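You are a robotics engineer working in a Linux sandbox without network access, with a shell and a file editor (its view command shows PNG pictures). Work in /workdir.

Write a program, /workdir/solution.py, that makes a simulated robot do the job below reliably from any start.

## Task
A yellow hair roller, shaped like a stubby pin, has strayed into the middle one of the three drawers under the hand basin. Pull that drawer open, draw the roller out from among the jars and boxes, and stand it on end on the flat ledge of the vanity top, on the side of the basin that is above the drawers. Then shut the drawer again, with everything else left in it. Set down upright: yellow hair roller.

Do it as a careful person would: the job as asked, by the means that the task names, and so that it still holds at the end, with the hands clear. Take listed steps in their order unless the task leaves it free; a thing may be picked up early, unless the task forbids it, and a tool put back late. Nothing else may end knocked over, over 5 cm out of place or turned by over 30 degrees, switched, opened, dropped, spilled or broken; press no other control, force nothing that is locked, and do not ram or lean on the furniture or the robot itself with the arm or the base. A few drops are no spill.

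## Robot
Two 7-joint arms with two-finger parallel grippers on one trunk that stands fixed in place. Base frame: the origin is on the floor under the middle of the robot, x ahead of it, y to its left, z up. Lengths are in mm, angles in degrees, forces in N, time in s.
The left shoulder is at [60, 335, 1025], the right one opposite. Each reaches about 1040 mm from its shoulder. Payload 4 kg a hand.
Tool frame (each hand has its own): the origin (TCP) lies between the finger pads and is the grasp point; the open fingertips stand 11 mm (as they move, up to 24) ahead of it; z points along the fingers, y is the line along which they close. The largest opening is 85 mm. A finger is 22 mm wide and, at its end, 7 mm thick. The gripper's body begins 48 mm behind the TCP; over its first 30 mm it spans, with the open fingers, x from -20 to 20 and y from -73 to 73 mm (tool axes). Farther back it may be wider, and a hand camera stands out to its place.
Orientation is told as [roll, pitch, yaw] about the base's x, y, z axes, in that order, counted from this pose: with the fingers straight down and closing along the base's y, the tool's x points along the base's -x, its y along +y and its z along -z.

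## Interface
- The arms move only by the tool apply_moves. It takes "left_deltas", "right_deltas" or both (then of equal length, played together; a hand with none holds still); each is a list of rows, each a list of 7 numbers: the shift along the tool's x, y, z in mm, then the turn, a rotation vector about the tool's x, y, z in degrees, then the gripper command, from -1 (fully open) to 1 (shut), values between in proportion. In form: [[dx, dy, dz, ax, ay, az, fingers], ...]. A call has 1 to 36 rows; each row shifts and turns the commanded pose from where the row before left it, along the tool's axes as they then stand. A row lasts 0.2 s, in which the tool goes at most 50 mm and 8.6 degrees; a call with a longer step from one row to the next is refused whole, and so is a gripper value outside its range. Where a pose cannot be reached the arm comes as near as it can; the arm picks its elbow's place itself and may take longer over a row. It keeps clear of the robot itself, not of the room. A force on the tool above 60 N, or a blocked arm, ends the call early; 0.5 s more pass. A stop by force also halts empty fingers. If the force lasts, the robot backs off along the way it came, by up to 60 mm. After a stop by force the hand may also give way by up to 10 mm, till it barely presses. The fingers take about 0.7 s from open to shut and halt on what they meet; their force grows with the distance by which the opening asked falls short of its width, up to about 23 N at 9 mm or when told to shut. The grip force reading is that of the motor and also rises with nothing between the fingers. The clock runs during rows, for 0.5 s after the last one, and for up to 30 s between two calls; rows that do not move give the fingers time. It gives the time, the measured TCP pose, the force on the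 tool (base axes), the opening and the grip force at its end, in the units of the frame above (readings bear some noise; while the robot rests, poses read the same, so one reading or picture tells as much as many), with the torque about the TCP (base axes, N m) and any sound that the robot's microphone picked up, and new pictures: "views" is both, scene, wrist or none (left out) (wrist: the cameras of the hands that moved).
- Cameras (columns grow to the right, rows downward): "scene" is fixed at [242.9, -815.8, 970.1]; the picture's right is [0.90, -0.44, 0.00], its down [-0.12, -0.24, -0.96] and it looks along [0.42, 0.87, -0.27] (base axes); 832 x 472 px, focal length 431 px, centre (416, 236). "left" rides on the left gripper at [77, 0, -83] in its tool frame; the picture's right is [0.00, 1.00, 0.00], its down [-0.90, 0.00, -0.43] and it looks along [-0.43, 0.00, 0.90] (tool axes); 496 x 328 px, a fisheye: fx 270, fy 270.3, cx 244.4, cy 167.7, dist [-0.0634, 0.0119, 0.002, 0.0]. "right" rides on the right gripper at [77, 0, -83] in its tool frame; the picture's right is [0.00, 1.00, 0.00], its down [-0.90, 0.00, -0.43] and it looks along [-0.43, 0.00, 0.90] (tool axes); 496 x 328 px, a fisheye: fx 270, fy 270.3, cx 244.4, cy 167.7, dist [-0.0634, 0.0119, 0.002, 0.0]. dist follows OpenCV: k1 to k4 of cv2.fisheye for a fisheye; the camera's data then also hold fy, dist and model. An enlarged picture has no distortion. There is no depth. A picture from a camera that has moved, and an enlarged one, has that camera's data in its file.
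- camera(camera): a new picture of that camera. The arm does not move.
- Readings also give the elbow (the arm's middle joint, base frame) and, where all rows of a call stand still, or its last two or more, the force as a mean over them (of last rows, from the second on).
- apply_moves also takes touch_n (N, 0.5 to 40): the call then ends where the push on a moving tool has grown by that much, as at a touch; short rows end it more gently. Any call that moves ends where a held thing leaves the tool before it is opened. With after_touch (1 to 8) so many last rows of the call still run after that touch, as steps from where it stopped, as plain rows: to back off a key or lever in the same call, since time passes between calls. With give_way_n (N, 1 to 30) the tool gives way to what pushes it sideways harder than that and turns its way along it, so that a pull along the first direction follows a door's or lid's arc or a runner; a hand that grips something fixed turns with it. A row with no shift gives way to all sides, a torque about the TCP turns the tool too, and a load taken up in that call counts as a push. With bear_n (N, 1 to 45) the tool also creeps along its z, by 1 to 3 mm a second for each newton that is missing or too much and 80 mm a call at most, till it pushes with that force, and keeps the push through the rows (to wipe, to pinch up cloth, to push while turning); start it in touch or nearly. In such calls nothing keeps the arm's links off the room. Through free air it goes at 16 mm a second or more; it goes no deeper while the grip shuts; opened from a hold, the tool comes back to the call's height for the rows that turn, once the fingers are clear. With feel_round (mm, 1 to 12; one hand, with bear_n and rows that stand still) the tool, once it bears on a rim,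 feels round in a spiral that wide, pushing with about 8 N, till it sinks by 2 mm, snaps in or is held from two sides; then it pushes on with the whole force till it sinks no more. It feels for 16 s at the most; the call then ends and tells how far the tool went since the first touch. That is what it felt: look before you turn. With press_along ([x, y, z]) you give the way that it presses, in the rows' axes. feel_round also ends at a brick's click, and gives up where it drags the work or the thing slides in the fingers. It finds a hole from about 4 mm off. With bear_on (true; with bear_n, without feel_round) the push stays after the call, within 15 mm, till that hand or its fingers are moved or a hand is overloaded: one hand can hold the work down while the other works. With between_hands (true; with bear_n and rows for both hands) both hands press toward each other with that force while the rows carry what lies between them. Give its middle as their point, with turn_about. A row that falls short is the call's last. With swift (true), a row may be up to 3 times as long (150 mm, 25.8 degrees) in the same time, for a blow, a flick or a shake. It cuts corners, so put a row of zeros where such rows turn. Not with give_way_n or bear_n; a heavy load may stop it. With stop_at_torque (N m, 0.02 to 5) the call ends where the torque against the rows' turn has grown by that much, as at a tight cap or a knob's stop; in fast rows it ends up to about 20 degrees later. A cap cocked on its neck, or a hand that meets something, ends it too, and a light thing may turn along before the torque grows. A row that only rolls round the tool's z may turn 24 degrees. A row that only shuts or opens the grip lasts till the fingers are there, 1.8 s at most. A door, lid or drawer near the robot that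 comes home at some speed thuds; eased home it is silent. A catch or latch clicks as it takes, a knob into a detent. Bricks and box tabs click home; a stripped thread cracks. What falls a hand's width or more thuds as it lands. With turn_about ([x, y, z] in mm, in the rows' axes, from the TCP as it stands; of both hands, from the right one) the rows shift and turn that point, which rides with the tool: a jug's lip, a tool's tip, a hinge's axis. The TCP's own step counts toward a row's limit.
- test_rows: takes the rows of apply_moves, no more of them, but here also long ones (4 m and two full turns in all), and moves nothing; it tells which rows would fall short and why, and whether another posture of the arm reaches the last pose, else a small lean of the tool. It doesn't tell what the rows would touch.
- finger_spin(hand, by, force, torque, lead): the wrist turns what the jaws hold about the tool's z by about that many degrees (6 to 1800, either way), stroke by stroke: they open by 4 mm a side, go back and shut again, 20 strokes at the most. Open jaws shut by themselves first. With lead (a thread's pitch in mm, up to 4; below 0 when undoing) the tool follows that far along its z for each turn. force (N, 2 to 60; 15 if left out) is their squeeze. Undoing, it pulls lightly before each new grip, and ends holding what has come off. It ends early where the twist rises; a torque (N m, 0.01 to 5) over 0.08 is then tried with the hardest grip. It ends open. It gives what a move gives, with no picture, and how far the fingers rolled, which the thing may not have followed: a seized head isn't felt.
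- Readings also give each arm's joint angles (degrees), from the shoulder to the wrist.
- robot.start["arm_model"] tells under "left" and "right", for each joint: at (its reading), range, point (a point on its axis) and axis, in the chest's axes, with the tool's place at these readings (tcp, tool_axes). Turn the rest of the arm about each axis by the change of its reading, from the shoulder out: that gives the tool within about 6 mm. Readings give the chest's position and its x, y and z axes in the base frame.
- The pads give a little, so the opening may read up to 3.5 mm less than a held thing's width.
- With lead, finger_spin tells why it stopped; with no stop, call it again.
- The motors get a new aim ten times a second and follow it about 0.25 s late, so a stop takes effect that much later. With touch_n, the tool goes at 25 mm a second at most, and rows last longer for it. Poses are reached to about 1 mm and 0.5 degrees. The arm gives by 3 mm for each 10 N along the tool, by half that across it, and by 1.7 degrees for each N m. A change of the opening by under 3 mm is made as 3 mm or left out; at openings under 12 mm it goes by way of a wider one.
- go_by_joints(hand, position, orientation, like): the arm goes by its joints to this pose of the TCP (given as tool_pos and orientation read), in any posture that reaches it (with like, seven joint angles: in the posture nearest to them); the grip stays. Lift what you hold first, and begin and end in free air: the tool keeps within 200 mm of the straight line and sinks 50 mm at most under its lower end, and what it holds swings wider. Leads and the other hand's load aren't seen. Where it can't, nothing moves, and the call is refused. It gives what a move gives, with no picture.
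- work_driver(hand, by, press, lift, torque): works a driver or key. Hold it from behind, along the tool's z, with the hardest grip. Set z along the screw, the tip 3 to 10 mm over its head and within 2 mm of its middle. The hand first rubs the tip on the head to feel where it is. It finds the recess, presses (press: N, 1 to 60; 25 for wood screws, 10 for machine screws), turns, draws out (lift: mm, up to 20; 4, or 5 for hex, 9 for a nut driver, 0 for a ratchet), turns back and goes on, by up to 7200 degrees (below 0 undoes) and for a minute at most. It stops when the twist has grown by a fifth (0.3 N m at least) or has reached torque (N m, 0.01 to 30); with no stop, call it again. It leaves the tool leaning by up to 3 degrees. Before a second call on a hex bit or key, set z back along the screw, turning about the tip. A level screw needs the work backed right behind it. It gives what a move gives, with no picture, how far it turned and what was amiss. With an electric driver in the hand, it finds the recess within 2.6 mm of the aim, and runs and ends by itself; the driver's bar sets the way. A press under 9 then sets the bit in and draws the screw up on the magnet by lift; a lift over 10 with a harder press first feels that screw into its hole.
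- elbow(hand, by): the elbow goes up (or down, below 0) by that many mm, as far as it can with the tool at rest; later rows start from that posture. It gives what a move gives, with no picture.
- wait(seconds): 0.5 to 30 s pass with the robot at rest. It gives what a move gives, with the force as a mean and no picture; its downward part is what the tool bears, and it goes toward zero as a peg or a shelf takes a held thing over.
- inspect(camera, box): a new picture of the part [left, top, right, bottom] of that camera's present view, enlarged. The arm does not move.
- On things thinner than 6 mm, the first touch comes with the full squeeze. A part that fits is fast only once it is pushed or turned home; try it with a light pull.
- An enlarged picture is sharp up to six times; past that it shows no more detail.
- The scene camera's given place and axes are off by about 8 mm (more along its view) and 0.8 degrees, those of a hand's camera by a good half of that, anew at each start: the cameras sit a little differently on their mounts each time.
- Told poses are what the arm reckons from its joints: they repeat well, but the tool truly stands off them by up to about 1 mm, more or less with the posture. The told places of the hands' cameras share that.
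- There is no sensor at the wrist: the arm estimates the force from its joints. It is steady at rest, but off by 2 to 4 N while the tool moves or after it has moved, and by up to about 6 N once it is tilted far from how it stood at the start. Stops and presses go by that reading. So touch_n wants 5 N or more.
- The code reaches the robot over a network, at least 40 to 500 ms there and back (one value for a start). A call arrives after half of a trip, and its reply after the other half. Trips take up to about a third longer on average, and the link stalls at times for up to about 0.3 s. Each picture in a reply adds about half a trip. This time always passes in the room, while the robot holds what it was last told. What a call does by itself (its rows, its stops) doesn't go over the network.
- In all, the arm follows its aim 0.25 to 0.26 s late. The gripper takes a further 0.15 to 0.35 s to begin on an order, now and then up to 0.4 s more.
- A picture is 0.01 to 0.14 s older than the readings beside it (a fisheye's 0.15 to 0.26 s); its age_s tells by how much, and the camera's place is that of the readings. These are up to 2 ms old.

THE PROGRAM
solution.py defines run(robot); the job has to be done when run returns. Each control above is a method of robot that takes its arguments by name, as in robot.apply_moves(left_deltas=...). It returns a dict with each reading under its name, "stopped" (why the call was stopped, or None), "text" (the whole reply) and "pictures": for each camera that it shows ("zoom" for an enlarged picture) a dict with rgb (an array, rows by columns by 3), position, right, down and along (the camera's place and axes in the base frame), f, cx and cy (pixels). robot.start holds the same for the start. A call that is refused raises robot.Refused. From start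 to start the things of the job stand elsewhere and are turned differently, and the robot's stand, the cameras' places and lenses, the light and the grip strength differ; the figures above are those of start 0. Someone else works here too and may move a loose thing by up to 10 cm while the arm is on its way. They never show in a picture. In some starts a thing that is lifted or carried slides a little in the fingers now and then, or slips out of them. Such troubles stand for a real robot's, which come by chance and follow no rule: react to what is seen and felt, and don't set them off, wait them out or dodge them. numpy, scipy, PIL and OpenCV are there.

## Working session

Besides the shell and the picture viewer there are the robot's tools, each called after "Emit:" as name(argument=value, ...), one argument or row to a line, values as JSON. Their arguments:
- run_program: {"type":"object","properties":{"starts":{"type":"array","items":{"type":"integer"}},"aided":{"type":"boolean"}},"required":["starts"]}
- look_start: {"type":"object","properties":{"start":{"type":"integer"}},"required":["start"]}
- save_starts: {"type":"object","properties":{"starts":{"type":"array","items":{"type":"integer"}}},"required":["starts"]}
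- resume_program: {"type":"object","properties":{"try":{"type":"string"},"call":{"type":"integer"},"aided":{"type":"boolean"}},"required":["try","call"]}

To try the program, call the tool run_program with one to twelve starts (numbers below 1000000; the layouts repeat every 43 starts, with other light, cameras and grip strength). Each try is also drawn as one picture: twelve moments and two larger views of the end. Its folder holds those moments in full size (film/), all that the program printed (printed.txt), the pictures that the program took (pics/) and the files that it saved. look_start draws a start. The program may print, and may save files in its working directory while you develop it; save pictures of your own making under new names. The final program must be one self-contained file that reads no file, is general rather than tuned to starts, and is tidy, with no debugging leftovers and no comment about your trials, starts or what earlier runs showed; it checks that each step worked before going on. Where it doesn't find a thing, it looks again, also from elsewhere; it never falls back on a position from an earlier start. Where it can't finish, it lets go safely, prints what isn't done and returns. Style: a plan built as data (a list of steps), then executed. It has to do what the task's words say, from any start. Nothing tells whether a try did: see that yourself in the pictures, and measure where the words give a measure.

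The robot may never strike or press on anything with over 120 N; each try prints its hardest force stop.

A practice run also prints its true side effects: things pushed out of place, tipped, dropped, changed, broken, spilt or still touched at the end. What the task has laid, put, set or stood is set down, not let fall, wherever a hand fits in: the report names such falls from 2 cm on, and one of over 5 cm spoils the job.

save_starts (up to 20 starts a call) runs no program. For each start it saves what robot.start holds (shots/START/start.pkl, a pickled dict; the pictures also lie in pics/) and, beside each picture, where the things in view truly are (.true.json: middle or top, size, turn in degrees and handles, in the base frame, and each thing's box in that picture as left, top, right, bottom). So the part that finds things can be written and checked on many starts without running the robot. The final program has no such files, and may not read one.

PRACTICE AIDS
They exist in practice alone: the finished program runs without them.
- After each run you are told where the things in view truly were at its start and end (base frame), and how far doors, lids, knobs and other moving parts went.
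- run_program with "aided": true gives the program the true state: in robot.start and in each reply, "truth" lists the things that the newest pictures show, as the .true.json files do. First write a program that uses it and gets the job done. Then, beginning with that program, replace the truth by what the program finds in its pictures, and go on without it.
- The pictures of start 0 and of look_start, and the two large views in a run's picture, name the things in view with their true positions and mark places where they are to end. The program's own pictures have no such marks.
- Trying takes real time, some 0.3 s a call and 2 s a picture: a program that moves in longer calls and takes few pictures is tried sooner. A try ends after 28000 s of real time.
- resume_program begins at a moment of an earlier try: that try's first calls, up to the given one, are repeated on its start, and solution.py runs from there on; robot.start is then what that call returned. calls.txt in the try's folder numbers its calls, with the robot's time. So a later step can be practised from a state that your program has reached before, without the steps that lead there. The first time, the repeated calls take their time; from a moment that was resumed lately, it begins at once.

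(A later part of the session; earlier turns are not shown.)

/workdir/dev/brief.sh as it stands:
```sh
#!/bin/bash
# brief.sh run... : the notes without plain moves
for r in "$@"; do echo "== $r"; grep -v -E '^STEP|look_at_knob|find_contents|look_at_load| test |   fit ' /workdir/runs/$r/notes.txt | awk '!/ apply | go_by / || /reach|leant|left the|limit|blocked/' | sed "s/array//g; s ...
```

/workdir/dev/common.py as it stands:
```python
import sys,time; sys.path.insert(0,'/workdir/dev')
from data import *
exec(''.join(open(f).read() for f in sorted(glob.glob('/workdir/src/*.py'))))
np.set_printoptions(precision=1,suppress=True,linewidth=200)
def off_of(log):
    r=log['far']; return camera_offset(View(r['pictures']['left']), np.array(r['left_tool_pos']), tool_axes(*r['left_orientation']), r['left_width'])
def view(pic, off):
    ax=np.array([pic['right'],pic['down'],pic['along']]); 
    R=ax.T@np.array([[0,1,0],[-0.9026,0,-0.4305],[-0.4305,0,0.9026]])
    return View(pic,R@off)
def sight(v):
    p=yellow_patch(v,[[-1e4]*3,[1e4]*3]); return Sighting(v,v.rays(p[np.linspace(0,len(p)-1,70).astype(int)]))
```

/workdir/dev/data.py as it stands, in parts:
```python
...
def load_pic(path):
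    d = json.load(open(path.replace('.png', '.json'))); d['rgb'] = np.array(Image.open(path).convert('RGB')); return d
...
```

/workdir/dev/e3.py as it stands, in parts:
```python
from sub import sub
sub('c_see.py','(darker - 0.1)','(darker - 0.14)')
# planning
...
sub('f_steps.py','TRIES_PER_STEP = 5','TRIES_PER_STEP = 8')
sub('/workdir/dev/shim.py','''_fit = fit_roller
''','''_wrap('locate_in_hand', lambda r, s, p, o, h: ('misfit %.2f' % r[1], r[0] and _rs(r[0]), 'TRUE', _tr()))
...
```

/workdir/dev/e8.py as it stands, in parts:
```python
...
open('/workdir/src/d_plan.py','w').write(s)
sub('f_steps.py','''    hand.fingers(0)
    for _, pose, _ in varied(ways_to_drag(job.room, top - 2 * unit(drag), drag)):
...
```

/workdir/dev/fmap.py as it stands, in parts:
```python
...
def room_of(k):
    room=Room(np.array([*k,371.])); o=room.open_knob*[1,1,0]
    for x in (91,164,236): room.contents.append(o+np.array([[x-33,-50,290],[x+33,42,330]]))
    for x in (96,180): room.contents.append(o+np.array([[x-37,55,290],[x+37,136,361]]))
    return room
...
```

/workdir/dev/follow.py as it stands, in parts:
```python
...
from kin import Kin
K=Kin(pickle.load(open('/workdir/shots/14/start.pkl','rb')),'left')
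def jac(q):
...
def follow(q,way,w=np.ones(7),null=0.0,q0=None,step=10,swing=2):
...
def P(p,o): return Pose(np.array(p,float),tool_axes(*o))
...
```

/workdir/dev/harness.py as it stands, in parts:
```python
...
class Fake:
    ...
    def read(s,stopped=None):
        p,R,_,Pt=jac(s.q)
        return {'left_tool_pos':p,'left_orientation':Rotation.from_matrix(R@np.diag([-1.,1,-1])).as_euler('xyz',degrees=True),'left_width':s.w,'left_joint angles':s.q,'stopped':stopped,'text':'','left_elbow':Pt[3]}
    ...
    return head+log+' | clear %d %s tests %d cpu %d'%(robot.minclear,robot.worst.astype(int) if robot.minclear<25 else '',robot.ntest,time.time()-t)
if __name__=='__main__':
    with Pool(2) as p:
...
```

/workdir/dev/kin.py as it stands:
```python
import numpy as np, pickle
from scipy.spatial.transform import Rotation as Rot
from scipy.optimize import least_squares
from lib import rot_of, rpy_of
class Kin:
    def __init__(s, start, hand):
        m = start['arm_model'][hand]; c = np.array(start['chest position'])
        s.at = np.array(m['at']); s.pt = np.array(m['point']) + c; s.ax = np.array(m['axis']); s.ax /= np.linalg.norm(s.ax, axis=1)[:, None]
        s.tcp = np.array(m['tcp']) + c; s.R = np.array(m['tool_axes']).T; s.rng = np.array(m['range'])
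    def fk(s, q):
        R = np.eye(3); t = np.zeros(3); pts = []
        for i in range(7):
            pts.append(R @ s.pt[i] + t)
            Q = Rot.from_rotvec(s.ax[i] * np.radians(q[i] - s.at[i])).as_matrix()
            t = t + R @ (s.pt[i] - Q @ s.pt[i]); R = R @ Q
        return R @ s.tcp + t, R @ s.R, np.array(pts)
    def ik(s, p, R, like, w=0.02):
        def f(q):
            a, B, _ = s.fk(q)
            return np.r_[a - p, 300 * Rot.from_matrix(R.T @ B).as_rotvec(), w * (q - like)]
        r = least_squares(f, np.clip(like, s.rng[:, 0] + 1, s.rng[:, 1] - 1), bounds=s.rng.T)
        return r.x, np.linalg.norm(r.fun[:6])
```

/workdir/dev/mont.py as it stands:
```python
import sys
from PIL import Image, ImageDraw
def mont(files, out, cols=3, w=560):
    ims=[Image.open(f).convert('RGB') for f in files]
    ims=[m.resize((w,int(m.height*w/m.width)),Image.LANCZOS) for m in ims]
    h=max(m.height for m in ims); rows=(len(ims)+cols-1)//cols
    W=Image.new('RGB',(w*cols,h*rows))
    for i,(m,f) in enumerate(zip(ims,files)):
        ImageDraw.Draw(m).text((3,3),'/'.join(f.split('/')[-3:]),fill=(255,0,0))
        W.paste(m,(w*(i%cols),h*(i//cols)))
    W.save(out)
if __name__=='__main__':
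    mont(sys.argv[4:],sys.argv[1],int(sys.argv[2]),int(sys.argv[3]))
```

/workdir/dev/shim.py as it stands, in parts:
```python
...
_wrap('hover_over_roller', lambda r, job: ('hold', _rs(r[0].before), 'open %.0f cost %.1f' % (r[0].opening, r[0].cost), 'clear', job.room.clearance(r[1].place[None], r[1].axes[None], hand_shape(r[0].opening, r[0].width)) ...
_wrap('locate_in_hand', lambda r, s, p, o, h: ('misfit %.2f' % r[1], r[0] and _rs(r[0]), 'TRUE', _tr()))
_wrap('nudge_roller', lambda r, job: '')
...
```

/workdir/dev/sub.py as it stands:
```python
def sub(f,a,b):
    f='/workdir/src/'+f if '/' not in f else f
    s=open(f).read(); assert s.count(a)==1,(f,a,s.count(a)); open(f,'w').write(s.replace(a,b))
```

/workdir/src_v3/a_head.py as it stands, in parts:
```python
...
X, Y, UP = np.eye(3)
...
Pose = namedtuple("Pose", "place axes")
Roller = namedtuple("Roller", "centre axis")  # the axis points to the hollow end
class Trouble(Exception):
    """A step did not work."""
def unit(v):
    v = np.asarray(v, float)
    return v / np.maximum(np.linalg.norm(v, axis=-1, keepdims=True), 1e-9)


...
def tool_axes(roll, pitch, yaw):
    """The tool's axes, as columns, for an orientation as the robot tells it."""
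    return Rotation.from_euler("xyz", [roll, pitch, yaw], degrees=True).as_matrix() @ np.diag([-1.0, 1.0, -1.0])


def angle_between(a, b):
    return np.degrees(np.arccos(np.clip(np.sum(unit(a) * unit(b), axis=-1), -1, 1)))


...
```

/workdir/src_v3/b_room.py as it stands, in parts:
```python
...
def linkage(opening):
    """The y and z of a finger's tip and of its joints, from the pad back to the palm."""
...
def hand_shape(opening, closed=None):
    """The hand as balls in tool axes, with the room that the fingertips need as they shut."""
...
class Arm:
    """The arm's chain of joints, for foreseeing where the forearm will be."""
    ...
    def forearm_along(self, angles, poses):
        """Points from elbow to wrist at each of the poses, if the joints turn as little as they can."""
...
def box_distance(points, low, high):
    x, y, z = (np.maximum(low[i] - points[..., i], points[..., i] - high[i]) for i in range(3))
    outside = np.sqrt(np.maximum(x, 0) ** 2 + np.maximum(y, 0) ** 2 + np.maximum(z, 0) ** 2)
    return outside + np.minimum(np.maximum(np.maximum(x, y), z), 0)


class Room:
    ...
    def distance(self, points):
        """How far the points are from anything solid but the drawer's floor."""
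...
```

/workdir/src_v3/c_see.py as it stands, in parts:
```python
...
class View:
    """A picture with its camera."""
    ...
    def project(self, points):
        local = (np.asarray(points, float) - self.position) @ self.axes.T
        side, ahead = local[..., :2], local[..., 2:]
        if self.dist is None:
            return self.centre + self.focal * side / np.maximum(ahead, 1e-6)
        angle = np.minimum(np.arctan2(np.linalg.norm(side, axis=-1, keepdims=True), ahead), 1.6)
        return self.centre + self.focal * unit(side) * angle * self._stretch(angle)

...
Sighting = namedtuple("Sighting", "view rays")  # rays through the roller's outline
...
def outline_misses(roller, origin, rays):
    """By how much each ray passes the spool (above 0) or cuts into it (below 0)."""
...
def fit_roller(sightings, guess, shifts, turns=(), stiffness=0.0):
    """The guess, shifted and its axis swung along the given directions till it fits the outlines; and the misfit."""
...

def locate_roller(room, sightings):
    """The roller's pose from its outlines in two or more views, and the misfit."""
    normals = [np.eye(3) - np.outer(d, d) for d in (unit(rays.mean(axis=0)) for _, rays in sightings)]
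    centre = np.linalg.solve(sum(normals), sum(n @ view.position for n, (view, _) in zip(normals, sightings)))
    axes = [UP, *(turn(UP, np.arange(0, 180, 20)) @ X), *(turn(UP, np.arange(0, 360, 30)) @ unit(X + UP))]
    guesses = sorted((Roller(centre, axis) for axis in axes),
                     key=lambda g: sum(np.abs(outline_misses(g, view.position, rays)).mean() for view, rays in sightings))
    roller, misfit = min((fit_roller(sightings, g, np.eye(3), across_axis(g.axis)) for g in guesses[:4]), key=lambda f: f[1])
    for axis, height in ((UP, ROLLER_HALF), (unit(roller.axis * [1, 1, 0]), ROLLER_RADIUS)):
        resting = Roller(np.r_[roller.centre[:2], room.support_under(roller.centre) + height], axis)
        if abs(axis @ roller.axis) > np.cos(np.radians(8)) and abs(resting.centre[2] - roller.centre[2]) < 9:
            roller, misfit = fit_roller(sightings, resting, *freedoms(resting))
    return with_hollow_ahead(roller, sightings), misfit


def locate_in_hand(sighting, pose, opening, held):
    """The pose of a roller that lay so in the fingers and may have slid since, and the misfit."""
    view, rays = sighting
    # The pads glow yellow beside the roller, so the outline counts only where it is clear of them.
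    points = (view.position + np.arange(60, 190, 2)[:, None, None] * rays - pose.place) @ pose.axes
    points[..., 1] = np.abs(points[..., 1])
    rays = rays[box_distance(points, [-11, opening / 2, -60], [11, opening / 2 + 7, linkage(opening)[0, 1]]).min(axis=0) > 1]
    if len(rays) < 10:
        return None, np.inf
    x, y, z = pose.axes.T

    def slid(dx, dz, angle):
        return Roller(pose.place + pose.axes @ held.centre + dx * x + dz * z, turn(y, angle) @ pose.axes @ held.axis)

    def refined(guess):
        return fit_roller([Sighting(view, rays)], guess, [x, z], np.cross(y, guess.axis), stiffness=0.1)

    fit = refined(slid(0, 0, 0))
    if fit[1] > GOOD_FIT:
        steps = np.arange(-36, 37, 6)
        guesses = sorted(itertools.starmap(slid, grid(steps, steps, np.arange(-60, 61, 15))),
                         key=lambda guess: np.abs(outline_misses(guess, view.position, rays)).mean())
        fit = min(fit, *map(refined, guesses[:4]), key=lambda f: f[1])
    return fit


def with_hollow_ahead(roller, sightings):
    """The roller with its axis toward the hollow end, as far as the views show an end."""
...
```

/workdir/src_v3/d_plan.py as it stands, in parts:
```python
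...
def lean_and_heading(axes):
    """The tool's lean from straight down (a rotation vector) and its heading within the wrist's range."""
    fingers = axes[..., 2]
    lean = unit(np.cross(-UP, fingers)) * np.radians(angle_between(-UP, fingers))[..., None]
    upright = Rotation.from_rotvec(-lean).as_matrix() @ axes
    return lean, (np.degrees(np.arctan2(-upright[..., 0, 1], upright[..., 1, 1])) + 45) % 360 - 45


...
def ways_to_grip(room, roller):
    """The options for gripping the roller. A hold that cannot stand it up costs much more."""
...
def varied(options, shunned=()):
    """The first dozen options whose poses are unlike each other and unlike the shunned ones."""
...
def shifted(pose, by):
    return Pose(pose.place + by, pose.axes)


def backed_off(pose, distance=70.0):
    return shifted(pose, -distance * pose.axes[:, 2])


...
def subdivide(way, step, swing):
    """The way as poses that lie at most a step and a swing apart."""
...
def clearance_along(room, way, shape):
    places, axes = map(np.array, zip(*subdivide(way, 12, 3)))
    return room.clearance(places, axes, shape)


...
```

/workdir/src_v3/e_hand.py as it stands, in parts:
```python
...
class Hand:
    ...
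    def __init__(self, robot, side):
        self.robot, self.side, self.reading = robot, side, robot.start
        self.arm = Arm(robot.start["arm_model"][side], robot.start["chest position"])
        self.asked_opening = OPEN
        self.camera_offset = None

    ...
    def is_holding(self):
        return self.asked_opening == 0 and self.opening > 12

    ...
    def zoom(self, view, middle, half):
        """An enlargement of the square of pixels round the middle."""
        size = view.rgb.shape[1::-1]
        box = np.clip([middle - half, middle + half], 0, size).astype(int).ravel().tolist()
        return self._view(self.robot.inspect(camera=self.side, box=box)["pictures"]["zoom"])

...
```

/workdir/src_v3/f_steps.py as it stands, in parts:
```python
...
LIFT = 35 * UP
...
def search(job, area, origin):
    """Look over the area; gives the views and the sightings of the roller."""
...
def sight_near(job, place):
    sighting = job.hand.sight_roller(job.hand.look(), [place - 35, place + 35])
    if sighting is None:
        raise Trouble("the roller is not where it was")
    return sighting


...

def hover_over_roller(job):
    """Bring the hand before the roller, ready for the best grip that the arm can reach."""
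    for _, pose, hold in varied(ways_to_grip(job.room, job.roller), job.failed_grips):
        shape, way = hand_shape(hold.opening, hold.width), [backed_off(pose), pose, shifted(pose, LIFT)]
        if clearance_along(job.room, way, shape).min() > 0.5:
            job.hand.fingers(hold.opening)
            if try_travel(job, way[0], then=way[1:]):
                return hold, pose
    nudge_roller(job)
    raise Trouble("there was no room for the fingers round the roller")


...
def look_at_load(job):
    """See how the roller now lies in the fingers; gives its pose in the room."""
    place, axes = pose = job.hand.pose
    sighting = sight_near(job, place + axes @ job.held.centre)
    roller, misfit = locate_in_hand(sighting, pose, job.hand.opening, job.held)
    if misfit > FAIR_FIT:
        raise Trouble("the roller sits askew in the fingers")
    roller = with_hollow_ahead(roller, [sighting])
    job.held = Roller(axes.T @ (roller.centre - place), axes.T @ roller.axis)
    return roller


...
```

```bash
cd /workdir && W=165 dev/brief.sh 022_start2 | sed 's/hover_over_roller/hover/; s/locate_roller/loc/; s/: stopped in row/ row/; s/locate_in_hand/inhand/' | tail -52
```

```text
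 carry_to (False, 0, False) 
 carry_to (True, 6, (c[499.7 -38.9 303.8] a[-50 -87 0], lean, ([-14., 7., 0.]), head 240)) 
 inhand (misfit 0.52, c[501.2 -37.9 341.9] a[-48 -84 24], TRUE, ([499, -39, 337] t 91 y -29)) 
FAILED set it down : the roller has turned in the fingers
 inhand (misfit 0.52, c[501.9 -36.6 343.4] a[-48 -84 24], TRUE, ([499, -40, 337] t 91 y -29)) 
DROP at [499.8 -39.6 563.7]
FAILED carry it to the ledge : dropped on purpose
 loc (c[481. -26.8 303.8] a[71 70 0], rel, [121, -86, -67], misfit 0.31, 3, TRUE, ([482, -29, 303] t 90 y -45)) 
 hover (hold, c[ 5.8 0. 17.4] a[ 97 0 -26], open 48 cost 8.1, clear, ([7.5])) 
 hover (hold, c[ 5.8 0. 17.4] a[ 97 0 -26], open 48 cost 8.1, clear, ([8.4])) 
 inhand (misfit 0.32, c[480.6 -29.9 337.8] a[71 71 -3], TRUE, ([482, -29, 339] t 90 y -45)) 
 217 apply 29 t 295.1 [500.9, -39.2, 656.9] [12.9, 0.5, -146] w 0 J [ 43 60 8 93 -35 18 -41] stopped in row 13 the held thing left the tool
FAILED carry it to the ledge  row 13 the held thing left the tool
 loc (c[532.2 -62.8 303.8] a[88 47 0], rel, [173, -122, -67], misfit 0.35, 3, TRUE, ([533, -67, 303] t 90 y -62)) 
 hover (hold, c[ 1.8 0.7 19.5] a[-90 -37 -24], open 50 cost 25.2, clear, ([1.5])) 
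 239 apply 3 t 326 [538, -55.1, 359.3] [-9.3, 18.2, 47.4] w 0 J [ 16 111 -40 40 33 33 101] stopped in row 3 the held thing left the tool
FAILED grasp the roller  row 3 the held thing left the tool
 loc (c[532.2 -61. 303.8] a[71 70 0], rel, [172, -120, -67], misfit 0.34, 3, TRUE, ([533, -64, 303] t 90 y -46)) 
 hover (hold, c[-17. 0. 19.] a[100 0 0], open 36 cost 14.3, clear, ([5.1])) 
 inhand (misfit 0.63, c[535.8 -61.2 335.5] a[ 71 52 -48], TRUE, ([532, -64, 338] t 90 y -46)) 
FAILED carry it to the ledge : the roller sits askew in the fingers
 loc (c[531.3 -61.5 303.8] a[71 70 0], rel, [172, -121, -67], misfit 0.32, 3, TRUE, ([533, -64, 303] t 90 y -46)) 
 hover (hold, c[-17. 0. 19.] a[100 0 0], open 48 cost 11.3, clear, ([4.1])) 
 inhand (misfit 1.09, c[536.8 -58.6 338. ] a[ 74 63 -23], TRUE, ([532, -64, 338] t 90 y -46)) 
FAILED carry it to the ledge : the roller sits askew in the fingers
 loc (c[531.1 -61.5 303.8] a[72 70 0], rel, [171, -121, -67], misfit 0.33, 3, TRUE, ([532, -64, 303] t 90 y -46)) 
 hover (hold, c[-17. 0. 19.] a[100 0 0], open 48 cost 11.3, clear, ([4.1])) 
 inhand (misfit 0.63, c[531.7 -62.6 337.5] a[71 70 1], TRUE, ([531, -63, 338] t 90 y -46)) 
FAILED carry it to the ledge : the roller sits askew in the fingers
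 loc (c[530.7 -61.6 303.8] a[72 69 0], rel, [171, -121, -67], misfit 0.34, 3, TRUE, ([532, -64, 303] t 90 y -46)) 
 hover (hold, c[-17. 0. 19.] a[100 0 0], open 48 cost 11.3, clear, ([3.8])) 
 inhand (misfit 0.99, c[531.3 -63.3 336.8] a[72 69 0], TRUE, ([531, -64, 338] t 90 y -46)) 
FAILED carry it to the ledge : the roller sits askew in the fingers
 loc (c[531.2 -62.2 303.8] a[72 69 0], rel, [172, -121, -67], misfit 0.30, 3, TRUE, ([532, -65, 303] t 90 y -46)) 
 hover (hold, c[-17. 0. 19.] a[100 0 0], open 48 cost 11.3, clear, ([3.1])) 
 inhand (misfit 0.95, c[535.7 -61. 336.6] a[ 74 63 -23], TRUE, ([532, -65, 338] t 90 y -46)) 
FAILED carry it to the ledge : the roller sits askew in the fingers
 loc (c[531.9 -61.5 303.8] a[72 69 0], rel, [172, -121, -67], misfit 0.35, 3, TRUE, ([533, -65, 303] t 90 y -46)) 
 hover (hold, c[-17. 0. 19.] a[100 0 0], open 48 cost 11.3, clear, ([3.8])) 
 hover (hold, c[-16.1 -3.2 23.3] a[ 95 19 -25], open 56 cost 19, clear, ([8.6])) 
 inhand (misfit 0.22, c[534.3 -64.8 336.4] a[58 82 -1], TRUE, ([535, -64, 337] t 90 y -36)) 
 carry_to (True, 36, (c[752.7 -68.9 808.5] a[ 0 0 100], lean, ([-53., -53., 0.]), head 135)) 
 inhand (misfit 0.39, c[752.6 -68.8 844.9] a[ -2 3 100], TRUE, ([750, -71, 845] t 1 y -111)) 
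FAILED check that it stands : there is no way back to the drawers
 hover (hold, c[-16.7 -3.2 19. ] a[98 19 0], open 42 cost 22, clear, ([5.6])) 
FAILED grasp the roller : the roller is not where it was
 loc (c[753.4 -69.3 808.5] a[ 0 0 100], rel, [394, -128, 438], misfit 0.23, 2, TRUE, ([751, -71, 808] t 0 y -111)) 
 hover (hold, c[-7.1 0. 15.1] a[ 71 0 -71], open 48 cost 3, clear, ([19.5])) 
 inhand (misfit 0.10, c[753.7 -70.1 842.1] a[ -1 1 100], TRUE, ([752, -70, 844] t 0 y -112)) 
 carry_to (True, 36, (c[752.7 -68.9 808.5] a[ 0 0 100], lean, ([-31., -31., 0.]), head 135)) 
 inhand (misfit 0.10, c[753. -68.9 843.7] a[ -1 1 100], TRUE, ([751, -69, 846] t 1 y -111)) 
 loc (c[751.6 -65. 808.5] a[ 0 0 100], rel, [392, -124, 438], misfit 0.24, 2, TRUE, ([750, -69, 808] t 0 y -111)) 
```

```bash
cd /workdir && grep -B7 "no way back" runs/022_start2/notes.txt | cut -c1-200; cd dev; cat > t8.py <<'E'
from follow import *
from fmap import room_of
S0=pickle.load(open('/workdir/shots/14/start.pkl','rb')); arm=Arm(S0['arm_model']['left'],S0['chest position'])
room=room_of((748,57)); q=np.array([-4,117,-56,52,44,20,69.]); cur=P([591.3,-13.9,385.2],[-0.1,37,97.6])
r=Roller(np.array([599.3,-64.5,318.5]),UP)
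for c,pose,h in varied(ways_to_grip(room,r)):
    way=[backed_off(pose),pose,shifted(pose,LIFT)]
    f=arm.forearm_along(q,subdivide([cur,*way],12,3)); cl=room.distance(f).min(axis=1)-46
    print('%.1f'%c,h.before,lean_and_heading(pose.axes)[1].round(),'hand %.1f'%clearance_along(room,way,hand_shape(h.opening,h.width)).min(),'arm',cl.min().round(),follow(q,way[:2])[-1].round())
E
python3 t8.py; cd ../runs/022_start1; ls pics/*zoom.png | head -14 | xargs -n1 basename | tr '\n' ' '; grep -n " test " notes.txt | head
```

```text
    411 apply 17 t 567.8 [738.3, -54.6, 832.6] [0.8, 75.3, 135.6] F [-1.5, -0.5, -1.2] w 26.0 J [  44   72   40   94 -158   70  137] stopped in row 16 (left hand): the force on the tool changed by as 
    412 apply 1 t 569.2 [738.3, -54.6, 832.4] [0.7, 75.3, 135.6] F [-1.4, -0.6, -2.0] w 52.1 J [  44   72   40   94 -158   70  137] 
    413 apply 8 t 571.4 [689.6, -6.0, 887.7] [0.4, 75.2, 135.4] F [-1.6, -2.4, -2.8] w 52.1 J [  45   63   43  109 -152   78  139] 
STEP check that it stands
    414 test left hand would fall short: row 9 (row 9: the arm would meet the robot's body; short by 12
    415 test left hand would fall short: row 8, 9 (row 8: the arm would meet the robot's body; short by
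    416 test left hand would fall short: row 10 (row 10: the arm would meet the robot's body; short by 
FAILED check that it stands : there is no way back to the drawers
13.6 Roller(centre=array([-1.2,  0. , 16.6]), axis=array([ 0.6,  0. , -0.8])) 98.0 hand 8.1 arm 79.0 [  7. 126. -68.  30.  41.  28.  80.]
19.1 Roller(centre=array([-12.,   0.,  31.]), axis=array([ 0.7,  0. , -0.7])) 98.0 hand 5.6 arm 67.0 [  1. 130. -78.  33.  40.  29.  92.]
19.8 Roller(centre=array([-1. ,  0. , 16.7]), axis=array([ 0.5,  0. , -0.9])) 112.0 hand -5.9 arm 87.0 [ 13. 115. -38.  43.  34.   9.  42.]
21.6 Roller(centre=array([-6.9,  1.9, 18.9]), axis=array([ 0.7, -0.2, -0.7])) 82.0 hand 5.2 arm 53.0 [  4. 133. -86.  26.  42.  33. 112.]
23.0 Roller(centre=array([-8.5,  0. , 29.7]), axis=array([ 0.5,  0. , -0.9])) 98.0 hand 10.1 arm 114.0 [ 10. 119. -55.  35.  41.  26.  65.]
23.5 Roller(centre=array([ 1. ,  0. , 16.7]), axis=array([-0.5,  0. , -0.9])) 278.0 hand 10.1 arm 101.0 [ 20. 114. -15.  31. -33.  27. -81.]
25.5 Roller(centre=array([-1. ,  0.4, 13.7]), axis=array([ 0.5, -0.2, -0.9])) 84.0 hand -1.5 arm 84.0 [  9. 121. -56.  37.  48.  19.  75.]
26.6 Roller(centre=array([-1.4, -0.4, 20.4]), axis=array([ 0.7,  0.2, -0.7])) 113.0 hand 6.3 arm 51.0 [  4. 132. -80.  26.  34.  32.  85.]
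26.9 Roller(centre=array([12.,  0., 27.]), axis=array([-0.7,  0. , -0.7])) 278.0 hand 5.9 arm 65.0 [  8. 121. -37.  32. -29.  29. -59.]
30.2 Roller(centre=array([ 8.5,  0. , 33.7]), axis=array([-0.5,  0. , -0.9])) 278.0 hand 10.1 arm 118.0 [ 19. 111. -15.  37. -35.  25. -79.]
31.2 Roller(centre=array([-8.5,  0. , 33.7]), axis=array([ 0.5,  0. , -0.9])) 112.0 hand -6.7 arm 105.0 [ 13. 112. -35.  48.  33.   7.  40.]
31.2 Roller(centre=array([ 1. , -0.4, 13.7]), axis=array([-0.5,  0.2, -0.9])) 264.0 hand -1.5 arm 85.0 [ 18. 114. -22.  37. -34.  18. -58.]
008_zoom.png 012_zoom.png 025_zoom.png 031_zoom.png 036_zoom.png 041_zoom.png 047_zoom.png 052_zoom.png 059_zoom.png 069_zoom.png 073_zoom.png 079_zoom.png 086_zoom.png 091_zoom.png 
```

```bash
cd /workdir/runs && python3 - <<'E'
import re,glob,sys
sys.path.insert(0,'/workdir/dev')
from mont import mont
def zooms(run,pat):
    L=open(f'/workdir/runs/{run}/notes.txt').read().split('\n'); Z=sorted(glob.glob(f'/workdir/runs/{run}/pics/*zoom.png'),key=lambda f:int(f.split('/')[-1].split('_')[0]))
    return L,Z
L,Z=zooms('022_start2','')
print(len(Z)); print([z.split('/')[-1] for z in Z][-50:])
print([l[:40] for l in open('/workdir/runs/022_start2/calls.txt') if 'inspect' in l][-48:][:3])
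E
grep -n "askew" -B3 022_start2/notes.txt | grep apply | cut -c1-60; grep -c inspect 022_start2/calls.txt
```

```text
87
['229_zoom.png', '234_zoom.png', '239_zoom.png', '245_zoom.png', '253_zoom.png', '257_zoom.png', '261_zoom.png', '266_zoom.png', '276_zoom.png', '280_zoom.png', '285_zoom.png', '290_zoom.png', '296_zoom.png', '305_zoom.png', '309_zoom.png', '314_zoom.png', '319_zoom.png', '325_zoom.png', '334_zoom.png', '338_zoom.png', '342_zoom.png', '348_zoom.png', '354_zoom.png', '363_zoom.png', '367_zoom.png', '371_zoom.png', '377_zoom.png', '384_zoom.png', '392_zoom.png', '396_zoom.png', '400_zoom.png', '407_zoom.png', '413_zoom.png', '422_zoom.png', '426_zoom.png', '430_zoom.png', '436_zoom.png', '441_zoom.png', '448_zoom.png', '452_zoom.png', '484_zoom.png', '488_zoom.png', '493_zoom.png', '499_zoom.png', '503_zoom.png', '515_zoom.png', '519_zoom.png', '526_zoom.png', '529_zoom.png', '540_zoom.png']
['209 283.9 s inspect\n', '215 291.6 s inspect\n', '222 304.8 s inspect\n']
225-    261 apply 3 t 353.7 [541.7, -47.1, 357.6] [14.9, 0.3
247-    288 apply 3 t 392.3 [541.4, -46.6, 357.8] [15.3, 0.1
269-    315 apply 3 t 430.8 [540.8, -46.5, 356.6] [15.0, -0.
292-    343 apply 3 t 471.6 [540.9, -47.0, 356.1] [15.0, 0.1
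315-    371 apply 3 t 512.1 [541.5, -47.5, 357.8] [15.2, -0.
87
```

```bash
cd /workdir/runs && python3 ../dev/mont.py ../dev/out.png 4 320 022_start1/pics/059_zoom.png 022_start2/pics/{296,325,354,384,413,441,448}_zoom.png
```

```text
(no output)
```

View /workdir/dev/out.png

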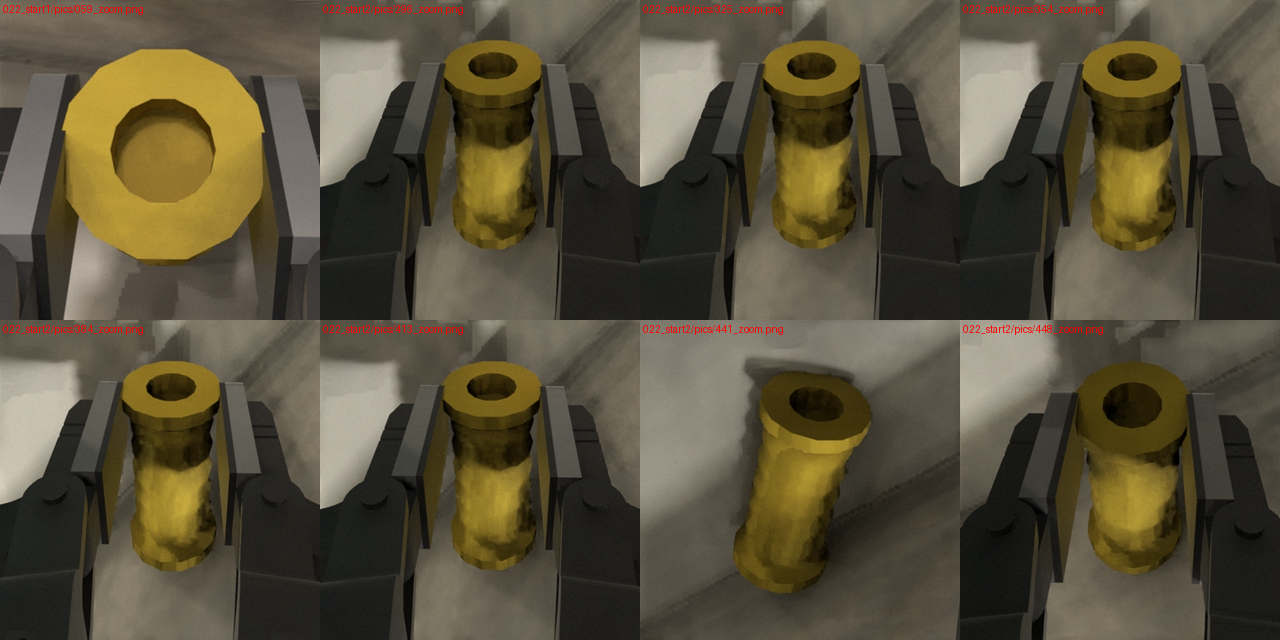

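```bash
cd /workdir/dev && cat t4.py | head -40; cat data.py | head -30; cat > t9.py <<'E'
from common import *
from PIL import Image
import json
def load(f):
    d=json.load(open(f[:-4]+'.json')); d['rgb']=np.array(Image.open(f).convert('RGB')); return d
out=[]
for f in ['022_start2/pics/296','022_start2/pics/384','022_start2/pics/448']:
    v=View(load(f'/workdir/runs/{f}_zoom.png')); r,g,b=np.moveaxis(v.rgb,2,0)
    row=[]
    for k in (15,6,2):
        y=(np.minimum(r,g)-b-np.abs(r-1.15*g)/2)/(np.maximum(r,g)+k)
        im=np.clip(v.rgb*1.5,0,255).astype(np.uint8); im[y>0.28,2]=255; row.append(cv2.resize(im,(330,330)))
    out.append(np.hstack(row))
Image.fromarray(np.vstack(out)).save('out.png'); print(v.rgb.shape)
E
python3 t9.py
```

```text
from common import *
import re,os
MOUNT=np.array([[0,1,0],[-0.9026,0,-0.4305],[-0.4305,0,0.9026]])
def cases(run):
    L=open(f'/workdir/runs/{run}/notes.txt').read().split('\n'); calls=open(f'/workdir/runs/{run}/calls.txt').read()
    off=None; held=None
    for i,l in enumerate(L):
        m=re.search(r'look_at_knob \(array\(\[.*?\]\), array\(\[(.*?)\]\)',l)
        if m: off=np.array(eval(m.group(1)))
        m=re.match(r'\s+(\d+) (apply|go_by) \d+ t \S+ (\[.*?\]) (\[.*?\]) F .*? w (\S+)',l)
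        if m: n=int(m.group(1)); pose=Pose(np.array(eval(m.group(3))),tool_axes(*eval(m.group(4)))); w=float(m.group(5))
        m=re.search(r"hover_over_roller \('hold', 'c\[(.*?)\] a\[(.*?)\]",l)
        if m:
            c=np.array(m.group(1).split(),float); a=np.array(m.group(2).split(),float); held=Roller(c*[1,0,1],unit(a*[1,0,1]))
        m=re.search(r"look_at_load .*'TRUE', \((\[.*?\]), 'tilt', (\d+)",l)
        if m: yield n,pose,w,off,held,np.array(eval(m.group(1))),int(m.group(2))
for run in sys.argv[1:]:
    zs=sorted(glob.glob(f'/workdir/runs/{run}/pics/*zoom.png')); pics=[(z,json.load(open(z.replace('.png','.json')))) for z in zs]; used=set()
    for n,pose,w,off,held,true,tilt in cases(run):
        cam=pose.place+pose.axes@[77,0,-83]
        z=[z for z,d in pics if z not in used and np.linalg.norm(np.array(d['position'])-cam)<1.5]
        if not z: print('none'); continue
        z=z[0]; used.add(z)
        v=View(load_pic(z),pose.axes@off); s=sight(v); t=time.time()
        r,m=locate_in_hand(s,pose,w,held)
        h=with_hollow_ahead(r,[s])
        print(run,z[-12:-9],'held a',held.axis*100,'err',r.centre-true,'tilt %.0f/%d'%(angle_between(h.axis,UP),tilt),'misfit %.2f'%m,'%.1fs'%(time.time()-t))
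import pickle, json, glob, numpy as np
from PIL import Image
def load_pic(path):
    d = json.load(open(path.replace('.png', '.json'))); d['rgb'] = np.array(Image.open(path).convert('RGB')); return d
def log_of(run): return dict(pickle.load(open(f'/workdir/runs/{run}/log.pkl', 'rb')))
def truth(r, name): 
    t = [t for t in r['truth'] if name in t['name']]
    return t[0] if t else None
(496, 496, 3)
```

View /workdir/dev/out.png

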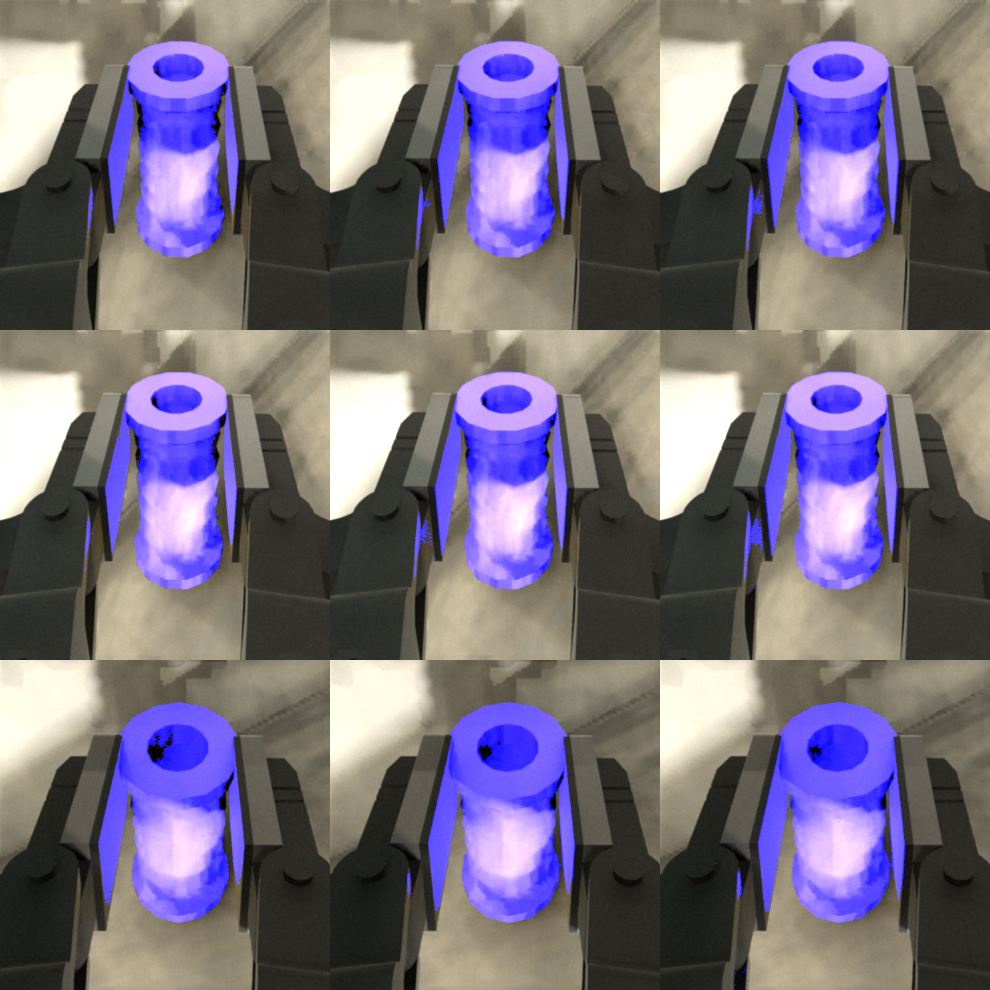

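```bash
cd /workdir/dev && cat > t10.py <<'E'
from common import *
import re,os,common
from PIL import Image
def cases(run):
    L=open(f'/workdir/runs/{run}/notes.txt').read().split('\n'); off=None; held=None
    for i,l in enumerate(L):
        m=re.search(r'look_at_knob \(array\(\[.*?\]\), array\(\[(.*?)\]\)',l)
        if m: off=np.array(eval(m.group(1)))
        m=re.match(r'\s+(\d+) (apply|go_by) \d+ t \S+ (\[.*?\]) (\[.*?\]) F .*? w (\S+)',l)
        if m: n=int(m.group(1)); pose=Pose(np.array(eval(m.group(3))),tool_axes(*eval(m.group(4)))); w=float(m.group(5))
        m=re.search(r"hover_over_roller \('hold', 'c\[(.*?)\] a\[(.*?)\]",l)
        if m:
            c=np.array(m.group(1).split(),float); a=np.array(m.group(2).split(),float); held=Roller(c*[1,0,1],unit(a*[1,0,1])) if abs(a[1])<99 else Roller(c,unit(a))
        m=re.search(r"locate_in_hand .*'TRUE', \((\[.*?\]), 'tilt', (\d+)",l)
        if m: yield n,pose,w,off,held,np.array(eval(m.group(1))),int(m.group(2))
def all_cases(runs):
  for run in runs:
    zs=sorted(glob.glob(f'/workdir/runs/{run}/pics/*zoom.png')); pics=[(z,json.load(open(z.replace('.png','.json')))) for z in zs]; used=set()
    for n,pose,w,off,held,true,tilt in cases(run):
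        cam=pose.place+pose.axes@[77,0,-83]
        z=[z for z,d in pics if z not in used and int(os.path.basename(z)[:3])>n and np.linalg.norm(np.array(d['position'])-cam)<1.5]
        if not z: continue
        z=z[0]; used.add(z); yield run,z,View(load_pic(z),pose.axes@off),pose,w,held,true,tilt
if __name__=='__main__':
    ims=[]; _f=fit_roller; last={}
    def spy(s,*a,**k): last['rays']=s[0].rays; return _f(s,*a,**k)
    common.fit_roller=spy
    for run,z,v,pose,w,held,true,tilt in all_cases(sys.argv[1:]):
        s=sight(v); r,m=locate_in_hand(s,pose,w,held); rays=last['rays']
        h=with_hollow_ahead(r,[s]); flip=h.axis@r.axis<0
        bad=m>0.4 or np.abs(r.centre-true).max()>3.6 or abs(angle_between(h.axis,UP)-tilt)>5 or flip
        if bad:
            print(run,z[-12:-9],'held',held.centre,held.axis*100,'err',r.centre-true,'tilt %.0f/%d'%(angle_between(r.axis,UP),tilt),'misfit %.2f'%m,'FLIP'*int(flip),len(rays))
            im=np.clip(v.rgb*1.3,0,255).astype(np.uint8).copy()
            for p,mi in zip(v.project(v.position+100*rays),outline_misses(r,v.position,rays)): cv2.circle(im,tuple(p.astype(int)),4,(255,0,0) if mi>1 else (0,80,255) if mi<-1 else (0,255,0),-1)
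            cv2.putText(im,run[-2:]+' '+z[-12:-9],(5,25),0,0.8,(255,0,255),2); ims.append(cv2.resize(im,(300,300)))
    ims=ims[:12]; ims+=[ims[0]*0]*(-len(ims)%4)
    Image.fromarray(np.vstack([np.hstack(ims[i:i+4]) for i in range(0,len(ims),4)])).save('out.png')
E
python3 t10.py 022_start0 022_start1 022_start2 022_start3
```

```text
022_start0 146 held [-15.8  -0.   19. ] [100.   0.   0.] err [ 7.4  8.4 15.3] tilt 77/90 misfit 0.60  39
022_start0 177 held [-9.5 -0.  21.5] [ 96.7   0.  -25.4] err [0.5 0.2 1.5] tilt 88/90 misfit 0.54  36
022_start0 358 held [-1.8  0.  19.5] [ 96.6  -0.  -25.8] err [0.1 2.3 5.7] tilt 91/90 misfit 0.57  40
022_start1 059 held [-12.   0.  27.] [ 70.7   0.  -70.7] err [ 0.8 -1.1  0.7] tilt 0/0 misfit 0.11 FLIP 32
022_start1 326 held [ 5.8  0.  20.6] [96.6  0.  25.9] err [-0.9  0.  -2.7] tilt 89/90 misfit 0.42  53
022_start1 388 held [-15.2   0.   14.9] [96.6 -0.  25.8] err [-0.3  0.8 -0.1] tilt 85/90 misfit 0.48  51
022_start2 204 held [-1.9  0.  19.5] [ 96.6   0.  -25.9] err [0.7 0.8 0.6] tilt 89/90 misfit 0.47 FLIP 50
022_start2 208 held [-1.9  0.  19.5] [ 96.6   0.  -25.9] err [2.  0.7 4.6] tilt 104/91 misfit 0.54 FLIP 38
022_start2 210 held [-1.9  0.  19.5] [ 96.6   0.  -25.9] err [2.5 2.7 5.7] tilt 103/91 misfit 0.55  40
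022_start2 296 held [-17.   0.  19.] [100.   0.   0.] err [1.7 3.2 4.4] tilt 134/90 misfit 0.60  34
022_start2 325 held [-17.   0.  19.] [100.   0.   0.] err [ 3.6  3.6 -1.4] tilt 103/90 misfit 0.88  33
022_start2 354 held [-17.   0.  19.] [100.   0.   0.] err [ 3.2  7.1 10.7] tilt 102/90 misfit 0.64  35
022_start2 384 held [-17.   0.  19.] [100.   0.   0.] err [ 0.3  0.7 -1.2] tilt 90/90 misfit 0.99  33
022_start2 413 held [-17.   0.  19.] [100.   0.   0.] err [ 5.2  5.9 -0. ] tilt 103/90 misfit 0.93  35
022_start3 155 held [-1.9  0.  19.5] [ 96.6   0.  -25.9] err [0.6 0.9 3.1] tilt 102/90 misfit 0.53  42
```

View /workdir/dev/out.png

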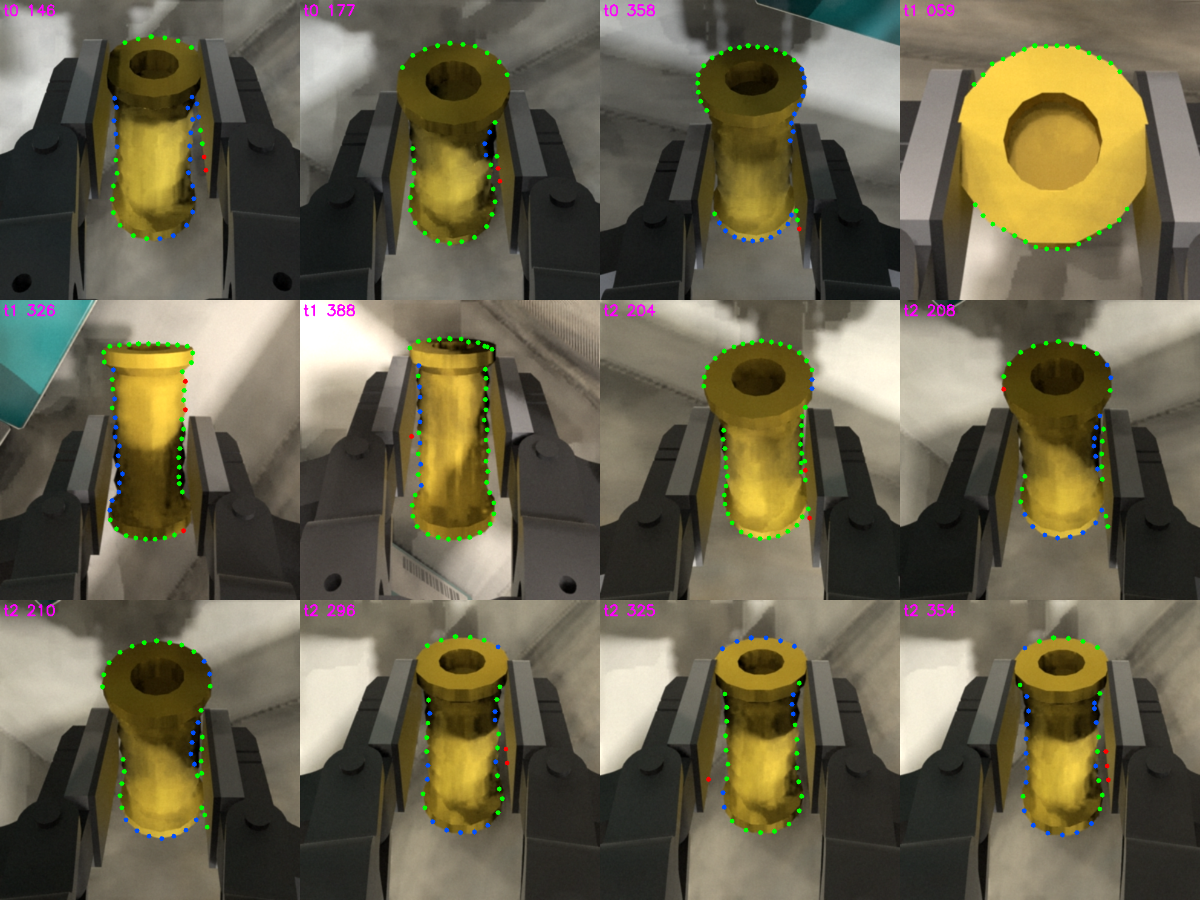

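```bash
cd /workdir/dev && cat > e9.py <<'E'
from sub import sub
sub('c_see.py','''def locate_in_hand(sighting, pose, opening, held):
    """The pose of a roller that lay so in the fingers and may have slid since, and the misfit."""
    view, rays = sighting
    # The pads glow yellow beside the roller, so the outline counts only where it is clear of them.
    points = (view.position + np.arange(60, 190, 2)[:, None, None] * rays - pose.place) @ pose.axes
    points[..., 1] = np.abs(points[..., 1])
    rays = rays[box_distance(points, [-11, opening / 2, -60], [11, opening / 2 + 7, linkage(opening)[0, 1]]).min(axis=0) > 1]
    if len(rays) < 10:
        return None, np.inf
    x, y, z = pose.axes.T
''','''def clear_of_pads(sighting, pose, opening):
    """The sighting without its outline on the pads, which glow yellow beside the roller."""
    view, rays = sighting
    points = (view.position + np.arange(60, 190, 2)[:, None, None] * rays - pose.place) @ pose.axes
    points[..., 1] = np.abs(points[..., 1])
    pad = [-11, opening / 2, -60], [11, opening / 2 + 7, linkage(opening)[0, 1]]
    return Sighting(view, rays[box_distance(points, *pad).min(axis=0) > 2.5])


def locate_in_hand(sighting, pose, held):
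    """The pose of a roller that lay so in the fingers and may have slid since, and the misfit."""
    view, rays = sighting
    if len(rays) < 10:
        return None, np.inf
    x, y, z = pose.axes.T
''')
sub('c_see.py','fit_roller([Sighting(view, rays)], guess, [x, z]','fit_roller([sighting], guess, [x, z]')
sub('f_steps.py','''    place, axes = pose = job.hand.pose
    sighting = sight_near(job, place + axes @ job.held.centre)
    roller, misfit = locate_in_hand(sighting, pose, job.hand.opening, job.held)
''','''    if job.held is None or not job.hand.is_holding():
        raise Trouble("the hand is empty")
    place, axes = pose = job.hand.pose
    sighting = clear_of_pads(sight_near(job, place + axes @ job.held.centre), pose, job.hand.opening)
    roller, misfit = locate_in_hand(sighting, pose, job.held)
''')
sub('/workdir/dev/shim.py',"lambda r, s, p, o, h: ('misfit","lambda r, s, p, h: ('misfit")
sub('/workdir/dev/t10.py',"s=sight(v); r,m=locate_in_hand(s,pose,w,held); rays=last['rays']","s=clear_of_pads(sight(v),pose,w); r,m=locate_in_hand(s,pose,held); rays=s.rays")
E
python3 e9.py; python3 t10.py 022_start0 022_start1 022_start2 022_start3 021_start* 2>&1 | tail; cd ../runs; python3 ../dev/t10.py 021_start14 021_start16 021_start19 021_start22 018_start14 018_start19 018_start22 018_start15 018_start17 018_start18 018_start20 018_start21 018_start23 018_start6 018_start11 2>&1 | cut -c1-150 | head -30; rm -f out.png
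```

```text
  File "/workdir/dev/t10.py", line 28, in <module>
    for run,z,v,pose,w,held,true,tilt in all_cases(sys.argv[1:]):
                                         ~~~~~~~~~^^^^^^^^^^^^^^
  File "/workdir/dev/t10.py", line 19, in all_cases
    for n,pose,w,off,held,true,tilt in cases(run):
                                       ~~~~~^^^^^
  File "/workdir/dev/t10.py", line 5, in cases
    L=open(f'/workdir/runs/{run}/notes.txt').read().split('\n'); off=None; held=None
      ~~~~^^^^^^^^^^^^^^^^^^^^^^^^^^^^^^^^^^
FileNotFoundError: [Errno 2] No such file or directory: '/workdir/runs/021_start*/notes.txt'
021_start22 129 held [16.4  0.  14.6] [-96.6   0.   25.9] err [1.3 0.7 0. ] tilt 0/1 misfit 0.48  34
```

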